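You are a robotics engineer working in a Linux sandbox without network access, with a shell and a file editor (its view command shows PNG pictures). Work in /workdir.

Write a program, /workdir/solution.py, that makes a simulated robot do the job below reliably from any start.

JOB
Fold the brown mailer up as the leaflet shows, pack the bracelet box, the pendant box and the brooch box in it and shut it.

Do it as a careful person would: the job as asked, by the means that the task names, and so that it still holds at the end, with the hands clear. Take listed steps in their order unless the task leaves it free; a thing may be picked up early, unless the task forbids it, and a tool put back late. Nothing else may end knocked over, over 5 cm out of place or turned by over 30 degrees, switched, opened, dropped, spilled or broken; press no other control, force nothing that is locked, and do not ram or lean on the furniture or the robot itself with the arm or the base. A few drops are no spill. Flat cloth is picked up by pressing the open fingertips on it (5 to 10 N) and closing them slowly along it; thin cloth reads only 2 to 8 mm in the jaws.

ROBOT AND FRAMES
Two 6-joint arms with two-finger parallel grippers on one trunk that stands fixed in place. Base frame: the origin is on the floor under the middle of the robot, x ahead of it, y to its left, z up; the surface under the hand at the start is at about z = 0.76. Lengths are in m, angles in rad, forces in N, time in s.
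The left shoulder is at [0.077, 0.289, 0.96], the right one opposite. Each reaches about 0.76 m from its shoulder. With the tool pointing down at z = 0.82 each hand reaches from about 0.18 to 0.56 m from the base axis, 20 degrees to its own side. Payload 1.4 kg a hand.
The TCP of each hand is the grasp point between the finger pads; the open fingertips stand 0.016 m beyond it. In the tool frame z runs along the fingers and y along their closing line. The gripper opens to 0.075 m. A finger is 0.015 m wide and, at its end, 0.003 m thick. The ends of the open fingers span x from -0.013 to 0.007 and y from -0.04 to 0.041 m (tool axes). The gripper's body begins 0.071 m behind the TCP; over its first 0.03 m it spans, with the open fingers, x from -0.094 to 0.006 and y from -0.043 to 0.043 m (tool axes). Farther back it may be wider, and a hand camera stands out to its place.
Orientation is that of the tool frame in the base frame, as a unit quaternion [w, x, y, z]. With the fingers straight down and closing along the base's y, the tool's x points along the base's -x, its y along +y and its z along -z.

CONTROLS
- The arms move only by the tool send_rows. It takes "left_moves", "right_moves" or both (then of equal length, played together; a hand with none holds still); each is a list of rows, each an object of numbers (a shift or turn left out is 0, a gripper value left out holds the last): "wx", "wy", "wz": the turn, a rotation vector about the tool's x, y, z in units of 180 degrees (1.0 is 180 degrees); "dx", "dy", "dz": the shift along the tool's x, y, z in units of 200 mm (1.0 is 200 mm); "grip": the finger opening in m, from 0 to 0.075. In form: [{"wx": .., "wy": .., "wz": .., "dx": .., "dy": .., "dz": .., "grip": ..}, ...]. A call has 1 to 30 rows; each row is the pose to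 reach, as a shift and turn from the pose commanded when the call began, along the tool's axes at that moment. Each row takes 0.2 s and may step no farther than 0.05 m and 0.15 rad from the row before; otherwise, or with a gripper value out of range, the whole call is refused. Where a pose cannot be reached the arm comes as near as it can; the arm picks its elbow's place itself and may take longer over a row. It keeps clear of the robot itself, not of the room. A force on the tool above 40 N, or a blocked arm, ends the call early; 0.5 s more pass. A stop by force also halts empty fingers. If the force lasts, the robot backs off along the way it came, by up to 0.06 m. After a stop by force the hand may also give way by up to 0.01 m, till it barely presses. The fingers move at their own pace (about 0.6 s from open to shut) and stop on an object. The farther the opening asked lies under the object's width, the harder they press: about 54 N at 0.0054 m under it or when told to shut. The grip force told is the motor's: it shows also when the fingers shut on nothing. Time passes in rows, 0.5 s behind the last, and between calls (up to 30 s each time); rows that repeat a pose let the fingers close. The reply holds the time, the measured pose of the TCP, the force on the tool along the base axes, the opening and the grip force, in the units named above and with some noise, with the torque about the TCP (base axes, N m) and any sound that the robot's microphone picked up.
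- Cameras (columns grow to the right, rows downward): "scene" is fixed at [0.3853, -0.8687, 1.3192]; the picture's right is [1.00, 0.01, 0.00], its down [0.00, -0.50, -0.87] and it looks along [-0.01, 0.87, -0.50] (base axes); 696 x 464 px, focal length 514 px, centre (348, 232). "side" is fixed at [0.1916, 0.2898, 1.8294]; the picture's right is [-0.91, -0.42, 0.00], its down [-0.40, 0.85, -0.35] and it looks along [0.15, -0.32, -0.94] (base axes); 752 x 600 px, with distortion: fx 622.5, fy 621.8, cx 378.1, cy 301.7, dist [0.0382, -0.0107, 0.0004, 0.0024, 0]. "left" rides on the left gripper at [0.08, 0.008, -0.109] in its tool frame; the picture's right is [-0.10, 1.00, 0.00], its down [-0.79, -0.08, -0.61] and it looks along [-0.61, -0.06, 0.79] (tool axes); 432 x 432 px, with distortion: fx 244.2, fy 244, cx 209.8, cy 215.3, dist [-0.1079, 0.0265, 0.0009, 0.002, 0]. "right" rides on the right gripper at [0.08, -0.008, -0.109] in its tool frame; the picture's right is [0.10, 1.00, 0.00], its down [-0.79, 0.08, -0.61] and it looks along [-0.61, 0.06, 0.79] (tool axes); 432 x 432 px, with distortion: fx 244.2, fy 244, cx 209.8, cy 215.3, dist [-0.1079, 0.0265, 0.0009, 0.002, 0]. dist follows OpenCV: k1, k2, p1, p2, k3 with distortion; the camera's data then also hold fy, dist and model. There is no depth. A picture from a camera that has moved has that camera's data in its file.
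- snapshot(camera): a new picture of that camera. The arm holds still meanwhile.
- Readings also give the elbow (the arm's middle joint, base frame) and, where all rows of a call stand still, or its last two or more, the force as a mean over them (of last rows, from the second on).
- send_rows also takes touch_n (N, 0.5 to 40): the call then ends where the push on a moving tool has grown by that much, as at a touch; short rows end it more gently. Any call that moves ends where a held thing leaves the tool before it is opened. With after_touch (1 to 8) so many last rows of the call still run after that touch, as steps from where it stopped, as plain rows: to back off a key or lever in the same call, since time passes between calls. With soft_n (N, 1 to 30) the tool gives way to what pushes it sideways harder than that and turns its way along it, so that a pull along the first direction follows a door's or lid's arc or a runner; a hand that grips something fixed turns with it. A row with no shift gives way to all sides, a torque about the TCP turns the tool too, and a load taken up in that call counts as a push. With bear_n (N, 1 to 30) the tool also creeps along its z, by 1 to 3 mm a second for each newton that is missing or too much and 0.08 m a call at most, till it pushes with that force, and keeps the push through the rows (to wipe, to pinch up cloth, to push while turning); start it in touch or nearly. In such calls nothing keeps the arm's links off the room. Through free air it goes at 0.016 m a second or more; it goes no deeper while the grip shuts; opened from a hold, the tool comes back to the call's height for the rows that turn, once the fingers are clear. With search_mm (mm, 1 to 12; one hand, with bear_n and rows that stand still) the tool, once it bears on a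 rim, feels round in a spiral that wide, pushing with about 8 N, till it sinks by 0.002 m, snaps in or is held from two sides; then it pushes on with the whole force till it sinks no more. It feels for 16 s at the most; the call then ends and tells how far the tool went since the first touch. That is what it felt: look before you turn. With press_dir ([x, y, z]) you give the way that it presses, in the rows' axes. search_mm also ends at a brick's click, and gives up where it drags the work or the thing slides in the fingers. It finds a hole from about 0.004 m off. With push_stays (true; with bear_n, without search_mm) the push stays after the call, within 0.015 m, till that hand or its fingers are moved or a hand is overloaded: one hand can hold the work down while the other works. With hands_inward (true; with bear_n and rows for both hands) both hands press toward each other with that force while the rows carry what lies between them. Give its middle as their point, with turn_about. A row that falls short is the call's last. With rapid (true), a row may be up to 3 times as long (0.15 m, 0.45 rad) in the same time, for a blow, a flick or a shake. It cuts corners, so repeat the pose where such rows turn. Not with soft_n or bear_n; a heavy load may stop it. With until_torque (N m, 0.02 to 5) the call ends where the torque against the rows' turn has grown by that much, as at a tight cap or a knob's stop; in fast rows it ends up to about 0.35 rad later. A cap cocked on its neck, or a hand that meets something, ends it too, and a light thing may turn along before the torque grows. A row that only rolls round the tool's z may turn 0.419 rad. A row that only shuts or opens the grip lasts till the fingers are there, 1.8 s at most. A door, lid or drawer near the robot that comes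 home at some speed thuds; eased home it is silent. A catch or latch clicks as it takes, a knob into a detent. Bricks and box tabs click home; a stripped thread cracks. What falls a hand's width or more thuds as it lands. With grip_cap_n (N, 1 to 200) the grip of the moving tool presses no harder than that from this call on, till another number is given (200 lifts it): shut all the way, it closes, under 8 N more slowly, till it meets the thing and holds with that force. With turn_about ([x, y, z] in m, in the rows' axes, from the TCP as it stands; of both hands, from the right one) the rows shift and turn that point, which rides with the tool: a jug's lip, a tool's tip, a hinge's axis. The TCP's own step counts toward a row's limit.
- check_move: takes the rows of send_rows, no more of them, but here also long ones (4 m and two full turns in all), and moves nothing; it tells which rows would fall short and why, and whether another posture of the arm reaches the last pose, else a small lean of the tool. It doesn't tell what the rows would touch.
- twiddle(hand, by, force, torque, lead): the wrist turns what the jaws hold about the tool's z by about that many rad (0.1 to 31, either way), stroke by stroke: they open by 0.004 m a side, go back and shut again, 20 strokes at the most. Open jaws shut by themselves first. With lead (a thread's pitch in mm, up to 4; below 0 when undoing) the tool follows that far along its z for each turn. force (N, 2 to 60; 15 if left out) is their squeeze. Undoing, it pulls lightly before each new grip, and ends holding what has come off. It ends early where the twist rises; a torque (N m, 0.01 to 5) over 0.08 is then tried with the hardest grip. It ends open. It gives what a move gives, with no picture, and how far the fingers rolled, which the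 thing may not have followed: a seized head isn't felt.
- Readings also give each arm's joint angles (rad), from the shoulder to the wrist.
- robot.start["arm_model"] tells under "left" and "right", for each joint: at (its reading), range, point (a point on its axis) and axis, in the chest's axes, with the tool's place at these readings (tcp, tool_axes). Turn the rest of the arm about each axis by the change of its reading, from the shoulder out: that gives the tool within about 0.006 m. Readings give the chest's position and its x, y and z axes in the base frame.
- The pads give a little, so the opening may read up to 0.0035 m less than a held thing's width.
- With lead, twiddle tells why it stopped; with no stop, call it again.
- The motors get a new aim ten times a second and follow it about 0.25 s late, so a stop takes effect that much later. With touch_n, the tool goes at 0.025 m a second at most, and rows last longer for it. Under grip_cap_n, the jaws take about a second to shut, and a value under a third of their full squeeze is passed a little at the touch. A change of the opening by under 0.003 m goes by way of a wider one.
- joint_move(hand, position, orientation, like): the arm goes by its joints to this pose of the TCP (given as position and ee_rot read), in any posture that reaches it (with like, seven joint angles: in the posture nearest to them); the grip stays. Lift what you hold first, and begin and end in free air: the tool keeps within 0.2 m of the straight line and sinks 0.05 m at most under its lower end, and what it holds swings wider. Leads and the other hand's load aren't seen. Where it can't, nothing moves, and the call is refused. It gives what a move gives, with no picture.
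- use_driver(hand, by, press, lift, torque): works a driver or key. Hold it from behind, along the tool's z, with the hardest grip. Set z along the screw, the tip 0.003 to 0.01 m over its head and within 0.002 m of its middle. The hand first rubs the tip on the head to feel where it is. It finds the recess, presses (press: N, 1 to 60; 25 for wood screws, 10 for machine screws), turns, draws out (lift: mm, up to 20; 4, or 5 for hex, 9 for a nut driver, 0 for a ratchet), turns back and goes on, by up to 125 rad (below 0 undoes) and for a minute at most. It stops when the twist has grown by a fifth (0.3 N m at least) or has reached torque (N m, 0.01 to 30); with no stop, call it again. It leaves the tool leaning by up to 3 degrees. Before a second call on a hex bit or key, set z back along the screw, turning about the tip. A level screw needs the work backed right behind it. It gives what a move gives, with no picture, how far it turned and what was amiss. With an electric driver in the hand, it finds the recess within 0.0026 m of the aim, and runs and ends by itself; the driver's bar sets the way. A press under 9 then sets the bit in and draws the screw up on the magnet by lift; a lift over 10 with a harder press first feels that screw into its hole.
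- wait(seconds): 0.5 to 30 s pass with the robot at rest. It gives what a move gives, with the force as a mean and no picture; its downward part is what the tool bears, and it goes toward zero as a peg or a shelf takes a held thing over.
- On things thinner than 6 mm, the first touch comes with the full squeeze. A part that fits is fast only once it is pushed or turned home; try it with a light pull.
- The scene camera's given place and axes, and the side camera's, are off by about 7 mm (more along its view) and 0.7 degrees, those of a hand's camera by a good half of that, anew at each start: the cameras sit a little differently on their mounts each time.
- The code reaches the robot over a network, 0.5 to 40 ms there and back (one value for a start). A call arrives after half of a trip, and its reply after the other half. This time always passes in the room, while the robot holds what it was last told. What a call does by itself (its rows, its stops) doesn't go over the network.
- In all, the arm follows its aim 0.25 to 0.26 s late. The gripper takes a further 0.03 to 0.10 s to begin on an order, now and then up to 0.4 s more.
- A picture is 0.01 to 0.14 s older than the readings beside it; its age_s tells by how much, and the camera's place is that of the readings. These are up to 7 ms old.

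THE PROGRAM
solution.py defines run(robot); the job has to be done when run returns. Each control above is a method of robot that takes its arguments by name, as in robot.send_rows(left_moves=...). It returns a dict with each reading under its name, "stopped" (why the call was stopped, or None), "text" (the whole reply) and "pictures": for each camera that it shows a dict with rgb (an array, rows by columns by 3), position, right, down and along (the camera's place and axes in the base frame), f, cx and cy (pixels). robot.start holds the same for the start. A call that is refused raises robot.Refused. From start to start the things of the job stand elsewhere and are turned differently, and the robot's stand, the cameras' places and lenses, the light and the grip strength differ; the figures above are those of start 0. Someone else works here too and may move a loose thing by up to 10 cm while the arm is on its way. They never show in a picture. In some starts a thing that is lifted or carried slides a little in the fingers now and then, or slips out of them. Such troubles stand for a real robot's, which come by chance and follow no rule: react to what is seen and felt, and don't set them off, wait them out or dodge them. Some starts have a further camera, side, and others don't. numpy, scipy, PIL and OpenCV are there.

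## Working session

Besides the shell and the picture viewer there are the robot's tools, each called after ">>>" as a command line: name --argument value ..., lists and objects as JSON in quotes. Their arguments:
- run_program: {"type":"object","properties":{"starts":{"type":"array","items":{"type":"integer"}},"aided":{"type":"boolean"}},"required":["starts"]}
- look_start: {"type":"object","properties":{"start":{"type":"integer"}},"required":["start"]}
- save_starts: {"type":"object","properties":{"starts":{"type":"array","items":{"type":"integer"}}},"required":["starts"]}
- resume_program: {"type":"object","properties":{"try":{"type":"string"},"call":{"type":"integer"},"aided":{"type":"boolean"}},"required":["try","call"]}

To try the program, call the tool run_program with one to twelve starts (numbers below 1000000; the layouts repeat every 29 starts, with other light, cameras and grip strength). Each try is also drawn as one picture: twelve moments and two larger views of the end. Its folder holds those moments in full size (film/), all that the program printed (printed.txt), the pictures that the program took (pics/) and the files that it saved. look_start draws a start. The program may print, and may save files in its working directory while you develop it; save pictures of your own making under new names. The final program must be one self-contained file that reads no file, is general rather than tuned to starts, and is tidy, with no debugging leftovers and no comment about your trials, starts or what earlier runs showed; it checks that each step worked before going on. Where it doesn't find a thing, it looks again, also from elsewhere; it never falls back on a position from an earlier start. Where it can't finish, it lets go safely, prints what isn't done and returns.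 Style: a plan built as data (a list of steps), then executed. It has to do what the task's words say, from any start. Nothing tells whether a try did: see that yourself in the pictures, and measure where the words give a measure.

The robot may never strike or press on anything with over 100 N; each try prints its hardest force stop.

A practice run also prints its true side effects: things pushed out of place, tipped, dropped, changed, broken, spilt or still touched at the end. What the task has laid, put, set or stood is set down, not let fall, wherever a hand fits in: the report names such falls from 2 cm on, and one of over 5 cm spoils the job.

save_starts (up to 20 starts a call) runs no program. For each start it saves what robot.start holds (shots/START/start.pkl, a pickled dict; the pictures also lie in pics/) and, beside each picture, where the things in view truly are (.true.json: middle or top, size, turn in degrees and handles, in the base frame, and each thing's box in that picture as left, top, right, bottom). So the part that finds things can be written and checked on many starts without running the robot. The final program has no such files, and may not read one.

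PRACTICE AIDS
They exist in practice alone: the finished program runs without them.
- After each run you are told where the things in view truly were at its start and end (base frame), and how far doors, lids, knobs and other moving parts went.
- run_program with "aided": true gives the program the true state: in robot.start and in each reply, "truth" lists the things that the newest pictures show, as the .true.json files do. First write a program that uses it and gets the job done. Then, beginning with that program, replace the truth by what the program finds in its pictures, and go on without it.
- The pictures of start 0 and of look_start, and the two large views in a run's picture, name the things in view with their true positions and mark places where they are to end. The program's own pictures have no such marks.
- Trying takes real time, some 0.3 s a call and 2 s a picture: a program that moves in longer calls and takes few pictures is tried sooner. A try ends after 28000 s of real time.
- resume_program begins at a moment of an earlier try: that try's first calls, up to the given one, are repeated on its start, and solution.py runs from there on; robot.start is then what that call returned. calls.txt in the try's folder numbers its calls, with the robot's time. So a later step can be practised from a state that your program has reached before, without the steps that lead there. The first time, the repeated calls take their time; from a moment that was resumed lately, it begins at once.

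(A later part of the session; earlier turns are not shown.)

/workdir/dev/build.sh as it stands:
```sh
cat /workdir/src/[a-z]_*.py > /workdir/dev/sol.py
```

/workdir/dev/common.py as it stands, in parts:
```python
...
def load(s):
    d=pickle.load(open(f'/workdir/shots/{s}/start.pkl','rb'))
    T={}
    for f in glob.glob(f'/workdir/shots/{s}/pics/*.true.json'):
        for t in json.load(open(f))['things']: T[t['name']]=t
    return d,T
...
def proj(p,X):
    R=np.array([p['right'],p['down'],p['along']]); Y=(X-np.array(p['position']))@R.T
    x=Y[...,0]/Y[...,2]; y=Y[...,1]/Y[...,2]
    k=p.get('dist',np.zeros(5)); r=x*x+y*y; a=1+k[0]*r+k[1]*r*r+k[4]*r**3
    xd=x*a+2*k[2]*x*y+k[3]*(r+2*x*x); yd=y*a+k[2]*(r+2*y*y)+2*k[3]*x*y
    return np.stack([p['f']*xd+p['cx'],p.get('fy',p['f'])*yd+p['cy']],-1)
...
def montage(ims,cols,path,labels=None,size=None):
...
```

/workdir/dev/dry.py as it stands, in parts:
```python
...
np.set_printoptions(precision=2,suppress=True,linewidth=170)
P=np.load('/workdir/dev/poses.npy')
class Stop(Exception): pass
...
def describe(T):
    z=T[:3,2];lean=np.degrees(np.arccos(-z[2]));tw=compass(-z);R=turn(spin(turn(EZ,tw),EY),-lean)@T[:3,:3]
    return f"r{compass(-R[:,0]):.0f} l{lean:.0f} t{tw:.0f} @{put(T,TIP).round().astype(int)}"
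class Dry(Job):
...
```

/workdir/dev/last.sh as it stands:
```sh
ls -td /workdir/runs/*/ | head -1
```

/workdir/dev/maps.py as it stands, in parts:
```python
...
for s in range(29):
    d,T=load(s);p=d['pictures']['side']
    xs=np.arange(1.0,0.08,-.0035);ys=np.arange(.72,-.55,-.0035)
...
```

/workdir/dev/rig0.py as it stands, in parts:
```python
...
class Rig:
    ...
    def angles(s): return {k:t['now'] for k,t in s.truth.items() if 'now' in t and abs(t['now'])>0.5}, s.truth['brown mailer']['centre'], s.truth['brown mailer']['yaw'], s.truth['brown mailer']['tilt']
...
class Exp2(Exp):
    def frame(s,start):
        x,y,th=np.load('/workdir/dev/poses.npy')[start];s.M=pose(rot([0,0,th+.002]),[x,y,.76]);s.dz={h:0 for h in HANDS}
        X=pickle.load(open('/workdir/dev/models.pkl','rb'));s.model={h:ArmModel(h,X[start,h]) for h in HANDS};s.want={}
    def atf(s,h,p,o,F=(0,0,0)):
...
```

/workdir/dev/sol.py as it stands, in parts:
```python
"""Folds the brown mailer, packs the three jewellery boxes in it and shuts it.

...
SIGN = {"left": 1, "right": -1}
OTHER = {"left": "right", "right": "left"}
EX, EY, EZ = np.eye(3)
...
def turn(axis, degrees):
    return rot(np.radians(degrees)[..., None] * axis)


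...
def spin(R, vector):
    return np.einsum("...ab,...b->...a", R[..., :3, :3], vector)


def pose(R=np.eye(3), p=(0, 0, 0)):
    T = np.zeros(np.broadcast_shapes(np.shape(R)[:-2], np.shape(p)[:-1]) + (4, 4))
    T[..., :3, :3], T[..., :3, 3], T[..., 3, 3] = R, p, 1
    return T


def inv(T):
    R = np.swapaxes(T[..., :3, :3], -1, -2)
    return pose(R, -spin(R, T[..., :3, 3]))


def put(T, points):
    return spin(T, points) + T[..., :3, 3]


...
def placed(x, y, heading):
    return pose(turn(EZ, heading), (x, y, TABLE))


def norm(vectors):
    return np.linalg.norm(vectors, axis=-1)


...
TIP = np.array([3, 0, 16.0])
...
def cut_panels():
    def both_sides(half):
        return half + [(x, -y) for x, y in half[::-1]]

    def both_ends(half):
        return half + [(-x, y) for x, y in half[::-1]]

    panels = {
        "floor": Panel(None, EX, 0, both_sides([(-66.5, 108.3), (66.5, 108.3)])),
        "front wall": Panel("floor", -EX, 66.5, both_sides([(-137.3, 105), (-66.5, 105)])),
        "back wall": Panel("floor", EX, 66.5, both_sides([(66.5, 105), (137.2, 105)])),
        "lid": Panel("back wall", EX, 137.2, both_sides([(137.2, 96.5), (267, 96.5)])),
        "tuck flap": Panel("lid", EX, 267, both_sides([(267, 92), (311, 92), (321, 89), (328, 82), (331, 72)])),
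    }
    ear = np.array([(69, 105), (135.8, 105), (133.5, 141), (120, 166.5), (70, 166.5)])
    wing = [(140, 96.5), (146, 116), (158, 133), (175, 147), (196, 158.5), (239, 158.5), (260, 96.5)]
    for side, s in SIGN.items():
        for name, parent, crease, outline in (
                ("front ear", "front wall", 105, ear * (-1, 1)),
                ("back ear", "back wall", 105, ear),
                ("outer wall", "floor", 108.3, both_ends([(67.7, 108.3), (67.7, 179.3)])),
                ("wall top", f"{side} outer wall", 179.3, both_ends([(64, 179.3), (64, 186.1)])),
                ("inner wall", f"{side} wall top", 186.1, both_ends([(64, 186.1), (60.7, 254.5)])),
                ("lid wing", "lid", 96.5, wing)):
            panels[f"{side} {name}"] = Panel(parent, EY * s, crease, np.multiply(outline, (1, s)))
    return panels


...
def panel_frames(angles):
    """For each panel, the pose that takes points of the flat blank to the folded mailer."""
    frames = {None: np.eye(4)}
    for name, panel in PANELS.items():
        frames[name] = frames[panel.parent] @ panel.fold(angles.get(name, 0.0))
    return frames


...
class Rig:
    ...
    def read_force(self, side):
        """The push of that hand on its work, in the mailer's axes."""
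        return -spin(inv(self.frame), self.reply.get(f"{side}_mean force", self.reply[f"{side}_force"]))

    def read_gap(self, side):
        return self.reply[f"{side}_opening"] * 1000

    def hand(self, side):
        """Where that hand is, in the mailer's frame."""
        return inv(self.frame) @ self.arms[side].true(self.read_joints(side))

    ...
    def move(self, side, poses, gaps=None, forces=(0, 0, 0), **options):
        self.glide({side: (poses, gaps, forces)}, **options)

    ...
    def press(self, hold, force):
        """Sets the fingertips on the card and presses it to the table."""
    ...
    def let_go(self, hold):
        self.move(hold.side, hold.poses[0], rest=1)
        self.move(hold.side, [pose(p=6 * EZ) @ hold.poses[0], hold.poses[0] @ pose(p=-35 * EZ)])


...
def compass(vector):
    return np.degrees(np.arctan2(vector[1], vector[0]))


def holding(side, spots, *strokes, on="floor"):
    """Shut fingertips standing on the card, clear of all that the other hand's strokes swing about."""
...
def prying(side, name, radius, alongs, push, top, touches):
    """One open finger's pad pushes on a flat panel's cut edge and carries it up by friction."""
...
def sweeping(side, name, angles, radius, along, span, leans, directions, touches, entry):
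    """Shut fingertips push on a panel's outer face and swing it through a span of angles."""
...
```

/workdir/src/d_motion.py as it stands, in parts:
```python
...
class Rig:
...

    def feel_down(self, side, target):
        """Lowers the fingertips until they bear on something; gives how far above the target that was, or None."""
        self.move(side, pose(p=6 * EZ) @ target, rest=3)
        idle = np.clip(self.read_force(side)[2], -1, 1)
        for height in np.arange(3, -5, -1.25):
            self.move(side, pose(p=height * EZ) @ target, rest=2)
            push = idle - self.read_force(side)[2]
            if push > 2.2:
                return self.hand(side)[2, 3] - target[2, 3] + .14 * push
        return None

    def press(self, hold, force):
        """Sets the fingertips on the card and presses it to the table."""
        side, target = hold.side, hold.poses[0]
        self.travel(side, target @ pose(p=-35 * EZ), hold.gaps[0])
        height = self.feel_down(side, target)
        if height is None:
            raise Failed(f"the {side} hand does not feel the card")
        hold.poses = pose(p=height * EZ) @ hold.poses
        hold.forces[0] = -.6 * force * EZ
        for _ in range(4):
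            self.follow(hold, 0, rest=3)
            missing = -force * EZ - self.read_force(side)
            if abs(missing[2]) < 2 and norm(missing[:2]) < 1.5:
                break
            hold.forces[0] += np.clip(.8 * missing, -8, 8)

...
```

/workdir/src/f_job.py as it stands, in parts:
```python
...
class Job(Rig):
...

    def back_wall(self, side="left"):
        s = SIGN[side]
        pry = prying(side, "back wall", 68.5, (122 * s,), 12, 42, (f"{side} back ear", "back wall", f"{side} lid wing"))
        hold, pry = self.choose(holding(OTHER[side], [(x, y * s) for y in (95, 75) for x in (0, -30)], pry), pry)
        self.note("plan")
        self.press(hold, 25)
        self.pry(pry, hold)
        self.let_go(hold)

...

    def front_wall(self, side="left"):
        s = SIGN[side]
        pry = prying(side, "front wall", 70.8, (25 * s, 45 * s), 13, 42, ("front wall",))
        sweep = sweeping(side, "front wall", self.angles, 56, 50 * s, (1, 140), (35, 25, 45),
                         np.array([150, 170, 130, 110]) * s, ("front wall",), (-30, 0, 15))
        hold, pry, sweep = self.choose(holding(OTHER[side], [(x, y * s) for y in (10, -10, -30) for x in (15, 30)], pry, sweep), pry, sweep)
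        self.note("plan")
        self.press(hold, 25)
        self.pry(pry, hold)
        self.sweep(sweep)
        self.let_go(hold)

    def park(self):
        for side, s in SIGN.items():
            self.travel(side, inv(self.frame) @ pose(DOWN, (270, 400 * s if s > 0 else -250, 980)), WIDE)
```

```bash
cd /workdir/dev; python3 - <<'E'
import re
p='/workdir/src/f_job.py';s=open(p).read()
a=s.index('    def back_wall');b=s.index('    def front_wall')
s=s[:a]+'''    def wing_sweep(self, side, span):
        s = SIGN[side]
        return sweeping(side, "back wall", self.angles, 148, 142 * s, span, (50, 42, 58),
                        np.array([90, 75, 105, 120, 60, 135]) * s, (f"{side} lid wing",), (0, 40 * s, 15))

    def back_wall(self, side="left"):
        s = SIGN[side]
        pry = prying(side, "back wall", 68.5, (122 * s,), 12, 42, (f"{side} back ear", "back wall", f"{side} lid wing"))
        sweep = self.wing_sweep(side, (1, 85))
        hold, pry, sweep = self.choose(holding(OTHER[side], [(x, y * s) for y in (90, 70) for x in (0, -30)], pry, sweep), pry, sweep)
        self.note("plan")
        self.press(hold, 25)
        self.pry(pry, hold)
        self.sweep(sweep, 3)
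        self.move(side, pose(p=(0, 40 * s, 0)) @ sweep.poses[6])
        self.let_go(hold)

    def back_over(self, side="left"):
        s = SIGN[side]
        sweep = self.wing_sweep(side, (30, 140))
        hold, sweep = self.choose(holding(OTHER[side], [(x, -215 * s) for x in (10, -10)], sweep, on=f"{OTHER[side]} inner wall"), sweep)
        self.note("plan")
        self.press(hold, 25)
        self.sweep(sweep)
        self.move(side, pose(p=(0, 40 * s, 0)) @ sweep.poses[5])
        self.let_go(hold)

'''+s[b:]
open(p,'w').write(s)
E
cat > harness.py <<'E'
import sys,pickle,time,traceback,os
import sol
from sol import *
np.set_printoptions(precision=1,suppress=True,linewidth=200)
CEN={'floor':(0,0),'front wall':(-101.8,0),'back wall':(102.2,0),'lid':(202.2,0)}
for sd,s in SIGN.items():
    for k,v in {'front ear':(-100.8,135),'back ear':(100.8,135),'outer wall':(0,144),'wall top':(0,182.9),'inner wall':(0,221.2),'lid wing':(203.6,123.8)}.items(): CEN[f'{sd} {k}']=(v[0],v[1]*s)
def short(k): return ''.join(w[0] for w in k.split())
def describe(T):
    z=T[:3,2];lean=np.degrees(np.arccos(-z[2]));tw=compass(-z);R=turn(spin(turn(EZ,tw),EY),-lean)@T[:3,:3]
    return f"r{compass(-R[:,0]):.0f} l{lean:.0f} t{tw:.0f} @{put(T,TIP).round().astype(int)}"
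def tdict(r): return {(t['name'].replace('brown mailer ','') if t['name']!='brown mailer' else 'floor'):t for t in r.get('truth') or []}
def tplace(T,ang,guess):
    F=panel_frames(ang);K=[k for k in T if k in CEN]
    if not K: return np.array(guess,float),0
    P=np.array([put(F[k],np.r_[CEN[k],1.4]) for k in K]);Q=np.array([T[k]['centre'] for k in K])*1000
    r=least_squares(lambda x:np.r_[(put(placed(*x),P)-Q).ravel(),(x[2]-guess[2])*.01],guess,loss='soft_l1');return r.x,np.abs(r.fun).max()
class Spy:
    def __init__(s,robot,n=0):
        s.r=robot;s.start=robot.start;s.Refused=robot.Refused;s.n=n;s.ang={};s.T={};s.take(robot.start)
    def take(s,r):
        if r.get('truth'): s.T=tdict(r);s.ang.update({k:t['now'] for k,t in s.T.items() if 'now' in t})
        for k,v in r.items():
            if 'sound' in k or 'heard' in k: print('   SOUND',s.n,k,v)
    def __getattr__(s,name):
        def f(**k):
            r=getattr(s.r,name)(**k);s.n+=1;s.take(r);return r
        return f
class Dev(Job):
    def __init__(s,robot,resume=None):
        sys.stdout=open('out.txt','w',buffering=1);s.log=[];s.t0=time.time();s.shown={}
        Job.__init__(s,Spy(robot))
        if resume:
            d,n=resume;st=pickle.load(open(f'/workdir/runs/{d}/state{n}.pkl','rb'));s.robot.n=n;s.robot.ang={**st.pop('ang'),**s.robot.ang};s.__dict__.update(st)
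    def cheat(s,start):
        X=pickle.load(open('/workdir/dev/models.pkl','rb'))
        for h in SIGN: x=X[start,h].copy();x[9:12]*=1000;x[15:18]*=1000;s.arms[h].trim=x
        x,y,th=np.load('/workdir/dev/poses.npy')[start];s.place=np.array([x*1000,y*1000,np.degrees(th+.002)])
    def save(s,tag=''):
        st={k:v for k,v in s.__dict__.items() if k not in('robot','log','t0','shown')};st['ang']=s.robot.ang
        pickle.dump(st,open(f'state{s.robot.n}.pkl','wb'));print(f'== state {s.robot.n} {tag} clock {s.reply["clock"]:.0f} real {time.time()-s.t0:.0f}')
    def snap(s,cam,tag=''):
        r=s.robot.snapshot(camera=cam)
        s.log.append(dict(cam=cam,tag=tag,n=s.robot.n,pic=r['pictures'][cam],reply={k:v for k,v in s.reply.items() if k not in('pictures','truth')},truth=s.robot.T,ang=dict(s.robot.ang),place=s.place))
    def truelook(s,cams=('side','scene')):
        for c in cams: s.snap(c,'look')
        s.angles.update(s.robot.ang);s.place,e=tplace(s.robot.T,s.robot.ang,s.place);s.note('look')
    def note(s,tag,side=None,want=None):
        R=s.robot;p,e=tplace(R.T,R.ang,s.place);d=inv(s.frame)@placed(*p);o=f'{R.n} {tag}'
        if side:
            tip=put(s.hand(side),TIP);o+=f' {side[0]} tip{tip} F{s.read_force(side)} gap {s.read_gap(side):.1f}'
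            if want is not None: o+=f' lag{tip-put(want,TIP)}'
        ch={short(k):v for k,v in R.ang.items() if abs(v-s.shown.get(k,0))>.7};s.shown.update({k:v for k,v in R.ang.items() if short(k) in ch})
        print(o,' '.join(f'{k}={v}' for k,v in ch.items()),f'off{np.r_[d[:2,3],p[2]-s.place[2]]}'+(f' e{e:.0f}' if e>2 else '')+(f' TILT {R.T["floor"]["tilt"]}' if R.T.get('floor',{}).get('tilt') else ''))
    def choose(s,*a,**k):
        o=Job.choose(s,*a,**k);print('  plan %.2f %.2f'%s.cramp,' | '.join(x.side[0]+' '+describe(x.poses[min(1,len(x.poses)-1)]) for x in o));return o
    def do(s,f):
        try: f()
        except Exception: traceback.print_exc(file=sys.stdout,limit=-4)
        pickle.dump(s.log,open('log.pkl','wb'))
E
cat > show.py <<'E'
import sys,subprocess
from common import *
def lastdir(): return subprocess.getoutput('sh /workdir/dev/last.sh')
def crop(p,c,half=0.24):
    u,v=proj(p,np.array(c)).astype(int);r=int(half*p['f']/np.linalg.norm(c-p['position']))
    return np.pad(p['rgb'],((400,400),(400,400),(0,0)))[v+400-r:v+400+r,u+400-r:u+400+r]
if __name__=='__main__':
    L=pickle.load(open(lastdir()+'log.pkl','rb'))
    idx=eval(sys.argv[1]) if len(sys.argv)>1 and sys.argv[1] else range(len(L))
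    S=int(sys.argv[2]) if len(sys.argv)>2 else 432
    half=float(sys.argv[3]) if len(sys.argv)>3 else .24
    ims=[]
    for i in idx:
        e=L[i];ims.append(e['pic']['rgb'] if e['cam'] in('left','right') else crop(e['pic'],np.r_[e['place'][:2]/1000,.85],half))
    montage(ims,min(len(ims),1750//S),'a.png',[f"{L[i]['n']} {L[i]['tag']}" for i in idx],(S,S))
E
sh build.sh; cd ..; cat > solution.py <<'E'
import sys; sys.path.insert(0,'/workdir/dev')
from harness import *
def run(robot):
    j=Dev(robot);j.cheat(5)
    def f():
        j.park();j.truelook()
        for fn,side in (('back_wall','left'),('back_over','right'),('front_wall','left')):
            getattr(j,fn)(side);j.park();j.truelook();j.save(fn)
    j.do(f)
E
```

```text
(no output)
```

>>> run_program --starts '[5]' --aided true

```text
start 5: the program ran to its end; ended at 18 s after 13 calls; force stops 0; side effects: sample mailer is still touched; picture: runs/019_start5/film.png
truly, at the start (base frame, m): brown mailer middle [0.383, 0.129, 0.761], turned -98.0 degrees; bracelet box middle [0.332, -0.202, 0.769], turned 156.0 degrees; brown mailer inside top [0.387, 0.128, 0.763], turned -98.0 degrees; pendant box middle [0.534, -0.173, 0.769], turned -10.0 degrees; brooch box middle [0.64, -0.115, 0.769], turned -15.0 degrees; brown mailer right front ear middle [0.264, 0.009, 0.761], turned to -0.0 degrees (shut 90.0, open 0.0); brown mailer front wall middle [0.282, 0.143, 0.761], turned to 0.0 degrees (shut 90.0, open 0.0); brown mailer right outer wall middle [0.363, -0.014, 0.761], turned to 0.0 degrees (shut 90.0, open 0.0); brown mailer right wall top middle [0.357, -0.052, 0.761], turned to 0.0 degrees (shut 90.0, open 0.0); brown mailer right inner wall middle [0.352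, -0.09, 0.761], turned to 0.0 degrees (shut 90.0, open 0.0); brown mailer left front ear middle [0.302, 0.277, 0.761], turned to -0.0 degrees (shut 90.0, open 0.0); brown mailer right back ear middle [0.464, -0.019, 0.761], turned to 0.0 degrees (shut 90.0, open 0.0); brown mailer back wall middle [0.484, 0.115, 0.761], turned to -0.0 degrees (shut 90.0, open 0.0); brown mailer left outer wall middle [0.403, 0.272, 0.761], turned to 0.0 degrees (shut 90.0, open 0.0); brown mailer left wall top middle [0.408, 0.31, 0.761], turned to 0.0 degrees (shut 90.0, open 0.0); brown mailer left back ear middle [0.501, 0.249, 0.761], turned to 0.0 degrees (shut 90.0, open 0.0)
truly, at the end (base frame, m): brown mailer middle [0.383, 0.129, 0.761], turned -98.0 degrees; bracelet box middle [0.332, -0.202, 0.769], turned 156.0 degrees; brown mailer inside top [0.387, 0.128, 0.763], turned -98.0 degrees; pendant box middle [0.534, -0.173, 0.769], turned -10.0 degrees; brooch box middle [0.64, -0.115, 0.769], turned -15.0 degrees; brown mailer left outer wall middle [0.403, 0.272, 0.761], turned to 0.0 degrees (shut 90.0, open 0.0); brown mailer left wall top middle [0.408, 0.31, 0.761], turned to -0.0 degrees (shut 90.0, open 0.0); brown mailer left front ear middle [0.302, 0.277, 0.762], turned to 0.0 degrees (shut 90.0, open 0.0); brown mailer left back ear middle [0.501, 0.249, 0.761], turned to 0.0 degrees (shut 90.0, open 0.0); brown mailer front wall middle [0.282, 0.143, 0.762], turned to 0.0 degrees (shut 90.0, open 0.0); brown mailer back wall middle [0.484, 0.115, 0.761], turned to -0.0 degrees (shut 90.0, open 0.0); brown mailer left inner wall middle [0.413, 0.348, 0.761], turned to -0.0 degrees (shut 90.0, open 0.0); brown mailer left lid wing middle [0.601, 0.223,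 0.761], turned to 0.0 degrees (shut 90.0, open 0.0); brown mailer lid middle [0.583, 0.101, 0.761], turned to 0.0 degrees (shut 90.0, open 0.0); brown mailer right outer wall middle [0.363, -0.014, 0.761], turned to -0.0 degrees (shut 90.0, open 0.0); brown mailer right front ear middle [0.264, 0.009, 0.762], turned to -0.0 degrees (shut 90.0, open 0.0)
truly, parts that move: brown mailer right front ear turns from 90 (shut) to 0 (open) degrees: -0 at the start, -0 to -0 on the way, -0 at the end; brown mailer front wall turns from 90 (shut) to 0 (open) degrees: 0 at the start, 0 to 0 on the way, 0 at the end; brown mailer right outer wall turns from 90 (shut) to 0 (open) degrees: 0 at the start, 0 to 0 on the way, -0 at the end; brown mailer right wall top turns from 90 (shut) to 0 (open) degrees: 0 at the start, 0 to 0 on the way, 0 at the end; brown mailer right inner wall turns from 90 (shut) to 0 (open) degrees: 0 at the start, 0 to 0 on the way, 0 at the end; brown mailer left front ear turns from 90 (shut) to 0 (open) degrees: -0 at the start, -0 to -0 on the way, 0 at the end; brown mailer right back ear turns from 90 (shut) to 0 (open) degrees: 0 at the start, 0 to 0 on the way, 0 at the end; brown mailer back wall turns from 90 (shut) to 0 (open) degrees: -0 at the start, -0 to -0 on the way, -0 at the end
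```

```bash
cd /workdir/dev; cat $(sh last.sh)out.txt; python3 show.py "" 400
```

```text
4 look  off[0. 0. 0.]
  plan 0.00 0.34 r r-45 l28 t-160 @[ 0 90  4] | l r90 l8 t-0 @[122 122   3] | l r-30 l50 t120 @[215 142   4]
4 plan  off[0. 0. 0.]
Traceback (most recent call last):
  File "/workdir/dev/harness.py", line 58, in do
    try: f()
         ~^^
  File "solution.py", line 8, in f
    getattr(j,fn)(side);j.park();j.truelook();j.save(fn)
    ~~~~~~~~~~~~~^^^^^^
  File "/workdir/dev/sol.py", line 680, in back_wall
    self.press(hold, 25)
    ~~~~~~~~~~^^^^^^^^^^
  File "/workdir/dev/sol.py", line 568, in press
    raise Failed(f"the {side} hand does not feel the card")
sol.Failed: the right hand does not feel the card
```

```bash
cd /workdir/dev; python3 - <<'E'
p='/workdir/src/d_motion.py';s=open(p).read()
s=s.replace("def feel_down(self, side, target):","def feel_down(self, side, target, depth=6):").replace("np.arange(3, -5, -1.25)","np.arange(3, -depth, -1.25)").replace("height = self.feel_down(side, target)","height = self.feel_down(side, target, 14)")
s=s.replace("            push = idle - self.read_force(side)[2]\n","            push = idle - self.read_force(side)[2]\n            self.note('feel', side, pose(p=height * EZ) @ target)\n")
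s=s.replace("            missing = -force * EZ","            self.note('press', side, target)\n            missing = -force * EZ")
open(p,'w').write(s)
E
sh build.sh
```

```text
(no output)
```

>>> run_program --starts '[5]' --aided true

```text
start 5: the program ran to its end; ended at 181 s after 104 calls; force stops 0; side effects: none; picture: runs/020_start5/film.png
truly, at the start (base frame, m): brown mailer middle [0.383, 0.129, 0.761], turned -98.0 degrees; bracelet box middle [0.332, -0.202, 0.769], turned 156.0 degrees; brown mailer inside top [0.387, 0.128, 0.763], turned -98.0 degrees; pendant box middle [0.534, -0.173, 0.769], turned -10.0 degrees; brooch box middle [0.64, -0.115, 0.769], turned -15.0 degrees; brown mailer right front ear middle [0.264, 0.009, 0.761], turned to -0.0 degrees (shut 90.0, open 0.0); brown mailer front wall middle [0.282, 0.143, 0.761], turned to 0.0 degrees (shut 90.0, open 0.0); brown mailer right outer wall middle [0.363, -0.014, 0.761], turned to 0.0 degrees (shut 90.0, open 0.0); brown mailer right wall top middle [0.357, -0.052, 0.761], turned to 0.0 degrees (shut 90.0, open 0.0); brown mailer right inner wall middle [0.352, -0.09, 0.761], turned to 0.0 degrees (shut 90.0, open 0.0); brown mailer left front ear middle [0.302, 0.277, 0.761], turned to -0.0 degrees (shut 90.0, open 0.0); brown mailer right back ear middle [0.464, -0.019, 0.761], turned to 0.0 degrees (shut 90.0, open 0.0); brown mailer back wall middle [0.484, 0.115, 0.761], turned to -0.0 degrees (shut 90.0, open 0.0); brown mailer left outer wall middle [0.403, 0.272, 0.761], turned to 0.0 degrees (shut 90.0, open 0.0); brown mailer left wall top middle [0.408, 0.31, 0.761], turned to 0.0 degrees (shut 90.0, open 0.0); brown mailer left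 back ear middle [0.501, 0.249, 0.761], turned to 0.0 degrees (shut 90.0, open 0.0)
truly, at the end (base frame, m): brown mailer middle [0.383, 0.129, 0.761], turned -98.0 degrees; bracelet box middle [0.332, -0.202, 0.769], turned 156.0 degrees; brown mailer inside top [0.387, 0.129, 0.763], turned -98.0 degrees; pendant box middle [0.534, -0.173, 0.769], turned -10.0 degrees; brooch box middle [0.64, -0.115, 0.769], turned -15.0 degrees; brown mailer left front ear middle [0.302, 0.277, 0.762], turned to 0.0 degrees (shut 90.0, open 0.0); brown mailer left inner wall middle [0.414, 0.348, 0.762], turned to 0.3 degrees (shut 90.0, open 0.0); brown mailer left wall top middle [0.408, 0.31, 0.762], turned to -0.3 degrees (shut 90.0, open 0.0); brown mailer right inner wall middle [0.352, -0.09, 0.762], turned to -0.0 degrees (shut 90.0, open 0.0); brown mailer left outer wall middle [0.403, 0.272, 0.762], turned to 0.0 degrees (shut 90.0, open 0.0); brown mailer right wall top middle [0.357, -0.052, 0.762], turned to -0.0 degrees (shut 90.0, open 0.0); brown mailer right outer wall middle [0.363, -0.013, 0.762], turned to 0.0 degrees (shut 90.0, open 0.0); brown mailer right front ear middle [0.264, 0.01, 0.762], turned to 0.0 degrees (shut 90.0, open 0.0); brown mailer front wall middle [0.282, 0.144, 0.762], turned to 0.0 degrees (shut 90.0, open 0.0); glue gun trigger middle [0.501, -0.444, 0.813], turned to -0.0 degrees (shut 0.0, open 20.0); brown mailer left back ear middle [0.501, 0.249, 0.762], turned to 0.0 degrees (shut 90.0, open 0.0)
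truly, parts that move: brown mailer right front ear turns from 90 (shut) to 0 (open) degrees: -0 at the start, -0 to -0 on the way, 0 at the end; brown mailer front wall turns from 90 (shut) to 0 (open) degrees: 0 at the start, 0 to 0 on the way, 0 at the end; brown mailer right outer wall turns from 90 (shut) to 0 (open) degrees: 0 at the start, 0 to 0 on the way, 0 at the end; brown mailer right wall top turns from 90 (shut) to 0 (open) degrees: 0 at the start, 0 to 0 on the way, -0 at the end; brown mailer right inner wall turns from 90 (shut) to 0 (open) degrees: 0 at the start, 0 to 0 on the way, -0 at the end; brown mailer left front ear turns from 90 (shut) to 0 (open) degrees: -0 at the start, -0 to -0 on the way, 0 at the end; brown mailer right back ear turns from 90 (shut) to 0 (open) degrees: 0 at the start, 0 to 0 on the way, 0 at the end; brown mailer back wall turns from 90 (shut) to 0 (open) degrees: -0 at the start, -0 to 0.1 on the way, 0.1 at the end
```

```bash
cd /workdir/dev; cat $(sh last.sh)out.txt; python3 show.py "" 400
```

```text
4 look  off[0. 0. 0.]
  plan 0.00 0.34 r r-45 l28 t-160 @[ 0 90  4] | l r90 l8 t-0 @[122 122   3] | l r-30 l50 t120 @[215 142   4]
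4 plan  off[0. 0. 0.]
7 feel r tip[ 0.5 90.   7.5] F[-0.  -0.4  0.1] gap 0.0 lag[0.5 0.  0.5]  off[ 0. -0.  0.]
8 feel r tip[ 2.  90.5  6.1] F[ 0.1  0.1 -0.3] gap 0.0 lag[2.  0.5 0.4]  off[ 0. -0.  0.]
9 feel r tip[ 1.8 90.7  4.5] F[ 0.3 -0.3  0.1] gap 0.0 lag[1.8 0.7 0. ]  off[ 0. -0.  0.]
10 feel r tip[ 1.4 90.3  3.4] F[-0.6 -1.3 -0.5] gap 0.0 lag[1.4 0.3 0.2]  off[ 0. -0.  0.]
11 feel r tip[ 0.9 90.3  3.1] F[-0.1 -0.9 -1.3] gap 0.0 lag[0.9 0.3 1.2]  off[ 0. -0.  0.]
12 feel r tip[ 1.3 90.1  2.7] F[ 0.9  1.6 -1.4] gap 0.0 lag[1.3 0.1 2. ]  off[ 0. -0.  0.]
13 feel r tip[ 0.8 90.3  2.4] F[ 0.5  0.3 -3.7] gap 0.0 lag[0.8 0.3 2.9]  off[ 0.1 -0.  -0. ]
14 press r tip[ 0.3 87.6 -2.7] F[  3.    5.4 -20.5] gap 0.0 lag[ 0.3 -2.4 -6.7]  off[ 0.1  0.1 -0. ]
15 press r tip[-1.4 83.6 -8.4] F[  3.1   4.8 -26.1] gap 0.0 lag[ -1.4  -6.4 -12.4]  off[ 0.1  0.1 -0. ]
16 press r tip[-2.7 82.8 -9.4] F[  1.7   3.6 -25. ] gap 0.0 lag[ -2.7  -7.2 -13.4]  off[ 0.1  0.1 -0. ]
17 press r tip[ -2.6  81.9 -11.1] F[  1.    2.  -25.3] gap 0.0 lag[ -2.6  -8.1 -15. ]  off[ 0.1  0.1 -0. ]
20 feel l tip[121.7 121.    7.2] F[ 1.6  0.4 -0.1] gap 40.4 lag[-0.5 -1.   1.4]  off[ 0.1  0.1 -0. ]
21 feel l tip[121.7 121.5   6.4] F[ 0.2 -0.1 -0.5] gap 40.4 lag[-0.5 -0.5  1.9]  off[ 0.1  0.1 -0. ]
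22 feel l tip[121.8 121.8   4.6] F[ 0.   0.3 -0.5] gap 40.4 lag[-0.4 -0.2  1.3]  off[ 0.1  0.1 -0. ]
23 feel l tip[122.6 122.3   2.4] F[ 1.7  0.3 -0.1] gap 40.4 lag[0.4 0.3 0.4]  off[ 0.1  0.1 -0. ]
24 feel l tip[122.8 122.1   1.9] F[ 0.3 -0.3 -2.4] gap 40.2 lag[0.6 0.1 1.1]  off[ 0.1  0.1 -0. ]
25 feel l tip[122.8 121.6   1.8] F[ 0.4 -0.1 -3.7] gap 40.2 lag[ 0.6 -0.4  2.3]  off[ 0.1  0.1 -0. ]
26 pry l tip[110.9 122.3   0.5] F[-5.9 -0.3 -7. ] gap 40.6 lag[-1.3  0.3 -1.7]  off[ 0.1  0.1 -0. ]
27 pry l tip[ 70.4 123.6  16.7] F[-1.8  0.2  0.4] gap 40.4 lag[-37.3   1.6  -7.2]  off[ 0.   0.2 -0.1]
28 pry l tip[ 59.8 125.6  29.8] F[-1.   0.2  0.2] gap 40.4 lag[-35.4   3.6 -12.7]  off[ 0.   0.2 -0.1]
29 pry l tip[115.2 121.4  62.3] F[ 1.4 -0.   0.2] gap 40.4 lag[-0.8 -0.6  1.1]  off[ 0.1  0.1 -0. ]
31 in l tip[215.1 142.1   4.8] F[-1.8 -0.4 -1. ] gap 0.0 lag[0.6 0.1 0.8]  off[ 0.1  0.1 -0. ]
32 half l tip[186.8 140.8  85.9] F[-1.8 -1.   0.1] gap 0.0 lag[-1.2 -1.2 -0.1]  off[ 0.1  0.1 -0. ]
34 top l tip[ 79.3 142.1 146.2] F[-0.7 -0.3  0.1] gap 0.0 lag[-3.1  0.1 -2.4]  off[ 0.   0.2 -0.1]
35 back l tip[188.  142.3  87. ] F[1.9 1.1 0.4] gap 0.0 lag[0.  0.3 1.1]  off[ 0.1  0.1 -0. ]
42 look  off[-0. -0. -0.]
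== state 42 back_wall clock 71 real 141
  plan 0.00 0.00 l r-0 l0 t-180 @[ 10 215   3] | r r-60 l50 t-90 @[ 196 -142   73]
42 plan  off[-0. -0. -0.]
45 feel l tip[  9.8 214.8   7. ] F[ 0.5  0.3 -0.3] gap 0.0 lag[-0.2 -0.2  1.2]  off[-0.1 -0.1  0. ]
46 feel l tip[  9.5 215.4   5.8] F[ 0.2 -0.1 -0.4] gap 0.0 lag[-0.5  0.4  1.3]  off[-0.1 -0.1  0. ]
47 feel l tip[ 10.1 215.    4.8] F[-0.  -0.1 -0.4] gap 0.0 lag[0.1 0.  1.5]  off[-0.1 -0.1  0. ]
48 feel l tip[  9.6 215.1   3.5] F[-0.   0.  -0.3] gap 0.0 lag[-0.4  0.1  1.4]  off[-0.1 -0.1  0. ]
49 feel l tip[  9.6 214.6   2.1] F[ 0.6  0.1 -0.4] gap 0.0 lag[-0.4 -0.4  1.3]  off[-0.1 -0.1  0. ]
50 feel l tip[  9.7 214.6   1.7] F[-1.1 -0.2 -4.3] gap 0.0 lag[-0.3 -0.4  2.1]  off[-0.1 -0.1  0. ]
51 press l tip[  9.5 214.2  -0. ] F[ -2.5  -0.2 -17.9] gap 0.0 lag[-0.5 -0.8 -2.8]  off[-0.1 -0.1  0. ]
52 press l tip[ 10.  213.7  -0.6] F[  0.2  -0.1 -18.4] gap 0.0 lag[-0.  -1.3 -3.4]  off[-0.1 -0.1  0. ]
53 press l tip[  9.1 213.   -1.2] F[ -1.5  -0.6 -25.2] gap 0.0 lag[-0.9 -2.  -4. ]  off[-0.1 -0.1  0. ]
54 press l tip[  9.5 214.4  -0.7] F[ -0.9  -0.3 -23.6] gap 0.0 lag[-0.5 -0.6 -3.5]  off[-0.1 -0.1  0. ]
56 in r tip[ 196.1 -142.2   74.9] F[ 1.9  0.4 -0.2] gap 0.0 lag[-0.1 -0.2  2.1]  off[-0.  -0.2  0. ]
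57 half r tip[ 104.  -139.6  146.6] F[-0.2  0.2  0.4] gap 0.0 lag[-1.7  2.4  2.4]  off[-0.  -0.2  0. ]
59 top r tip[ -44.9 -142.2   98.5] F[-0.1  0.2 -0.3] gap 0.0 lag[ 0.  -0.2 -0.3]  off[ 0. -0. -0.]
60 back r tip[ 105.7 -141.8  143.8] F[1.8 0.8 0.6] gap 0.0 lag[ 0.1  0.2 -0.3]  off[-0.  -0.2  0. ]
67 look  off[ 0. -0.  0.]
== state 67 back_over clock 117 real 219
  plan 0.03 0.67 r r45 l28 t-80 @[15 10  4] | l r90 l8 t-180 @[-124   25    3] | l r90 l25 t110 @[-123   50    4]
67 plan  off[ 0. -0.  0.]
70 feel r tip[15.9 10.6  9.6] F[ 0.   0.5 -0.3] gap 0.0 lag[0.9 0.6 2.6]  off[-0.  0.  0.]
71 feel r tip[16.1 11.1  8. ] F[ 0.1  0.9 -0.5] gap 0.0 lag[1.1 1.1 2.3]  off[-0.  0.  0.]
72 feel r tip[16.1 10.8  6.4] F[ 0.8  0.9 -0.3] gap 0.0 lag[1.1 0.8 1.9]  off[-0.  0.  0.]
73 feel r tip[16.1 12.   5.4] F[0.8 0.8 0.1] gap 0.0 lag[1.1 2.  2.2]  off[-0.  0.  0.]
74 feel r tip[16.  11.4  4.2] F[ 0.1  0.1 -0.1] gap 0.0 lag[1.  1.4 2.2]  off[-0.  0.  0.]
75 feel r tip[16.  11.4  4.2] F[ 0.1  0.6 -0.2] gap 0.0 lag[1.  1.4 3.5]  off[-0.  0.  0.]
76 feel r tip[16.2 11.7  2.9] F[ 0.2  0.4 -1.2] gap 0.0 lag[1.2 1.7 3.4]  off[-0.  0.  0.]
77 feel r tip[15.7 11.2  2.5] F[ 0.   1.  -3.2] gap 0.0 lag[0.7 1.2 4.3]  off[-0.  0.  0.]
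78 press r tip[17.5  7.9 -1.9] F[  0.4   2.  -19.5] gap 0.0 lag[ 2.5 -2.1 -5.9]  off[-0.  0.  0.]
79 press r tip[15.9  7.6 -3.3] F[  1.2   2.7 -24.7] gap 0.0 lag[ 0.9 -2.4 -7.2]  off[-0.  0.  0.]
80 press r tip[15.7  6.  -5.1] F[  0.1   0.6 -24.5] gap 0.0 lag[ 0.7 -4.  -9. ]  off[-0.  0.  0.]
83 feel l tip[-126.    23.3    6.6] F[ 0.2 -0.3 -0.4] gap 39.9 lag[-1.5 -1.7  0.8]  off[-0.  0.  0.]
84 feel l tip[-125.1   24.1    5.9] F[ 0.3 -0.4 -0.4] gap 39.9 lag[-0.6 -0.9  1.3]  off[-0.  0.  0.]
85 feel l tip[-124.3   24.4    4.1] F[ 0.1  0.1 -0.5] gap 39.9 lag[ 0.2 -0.6  0.8]  off[-0.  0.  0.]
86 feel l tip[-124.8   24.4    2.7] F[-0.5  0.3 -0. ] gap 39.9 lag[-0.3 -0.6  0.6]  off[-0.  0.  0.]
87 feel l tip[-125.1   24.5    2.1] F[ 0.4 -0.1 -1.7] gap 39.9 lag[-0.6 -0.5  1.3]  off[-0.  0.  0.]
88 feel l tip[-125.5   24.1    1.6] F[  2.3  -2.3 -14.3] gap 39.9 lag[-1.  -0.9  2.1]  off[-0.  0.  0.]
89 pry l tip[-112.9   29.4    4.3] F[ 8.9 -0.1  0.3] gap 40.6 lag[1.6 4.4 0.8]  off[-0.  0.  0.]
90 pry l tip[-68.2  27.8  34.7] F[ 0.8 -0.2 -0.3] gap 39.9 lag[41.6  2.8  8.7]  off[-0.   0.1  0. ]
91 pry l tip[-64.2  30.6  46.1] F[ 0.6  0.1 -0.3] gap 39.9 lag[32.7  5.6  0.8]  off[-0.   0.1  0. ]
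92 pry l tip[-116.5   25.    64.2] F[-0.7 -0.2  0.1] gap 39.9 lag[1.2 0.  0.3]  off[-0.   0.1  0. ]
94 in l tip[-127.1   50.     5.9] F[  4.3  -8.5 -14.6] gap 0.0 lag[-4.6 -0.   1.9]  off[-0.   0.1  0. ]
95 half l tip[-90.7  49.8  50.9] F[ 0.1 -0.3  0.4] gap 0.0 lag[ 7.3 -0.2  3. ]  off[-0.   0.1  0. ]
97 top l tip[-22.2  53.7  38.1] F[ 0.5  0.1 -0.2] gap 0.0 lag[ 3.3  3.7 -1.6]  off[0.  0.1 0. ]
98 back l tip[-97.9  51.   47.9] F[-0.2 -0.3  0.6] gap 0.0 lag[0.1 1.  0.1]  off[-0.   0.1  0. ]
104 look  off[ 0. -0.  0.]
== state 104 front_wall clock 181 real 346
```

```bash
cd /workdir; ls; ls dev src runs; wc -l src/*.py dev/*.py; cat solution.py
```

```text
dev
pics
runs
shots
solution.py
src
start0
tmp
dev:
__pycache__
avg.png
build.sh
cal.pkl
calfit.py
calfit2.py
chk.pkl
common.py
dry.py
fitcol.py
flat0.py
harness.py
kin.py
last.sh
maps.py
mkcal.py
models.pkl
poses.npy
rig0.py
show.py
sol.py
tips.py

runs:
003_start3
005_start10
005_start3
005_start5
006_start5
007_start5
008_start5
009_start5
010_start5
011_start5
012_start5
013_start5
014_start5
015_start5
016_start5
017_start5
018_start5
019_start5
020_start5

src:
a_geom.py
b_card.py
d_motion.py
e_strokes.py
f_job.py
   191 src/a_geom.py
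    86 src/b_card.py
   307 src/d_motion.py
    56 src/e_strokes.py
    74 src/f_job.py
    34 dev/calfit.py
    36 dev/calfit2.py
    45 dev/common.py
    35 dev/dry.py
    35 dev/fitcol.py
    60 dev/flat0.py
    60 dev/harness.py
    71 dev/kin.py
    14 dev/maps.py
    16 dev/mkcal.py
   167 dev/rig0.py
    15 dev/show.py
   714 dev/sol.py
    30 dev/tips.py
  2046 total
import sys; sys.path.insert(0,'/workdir/dev')
from harness import *
def run(robot):
    j=Dev(robot);j.cheat(5)
    def f():
        j.park();j.truelook()
        for fn,side in (('back_wall','left'),('back_over','right'),('front_wall','left')):
            getattr(j,fn)(side);j.park();j.truelook();j.save(fn)
    j.do(f)
```

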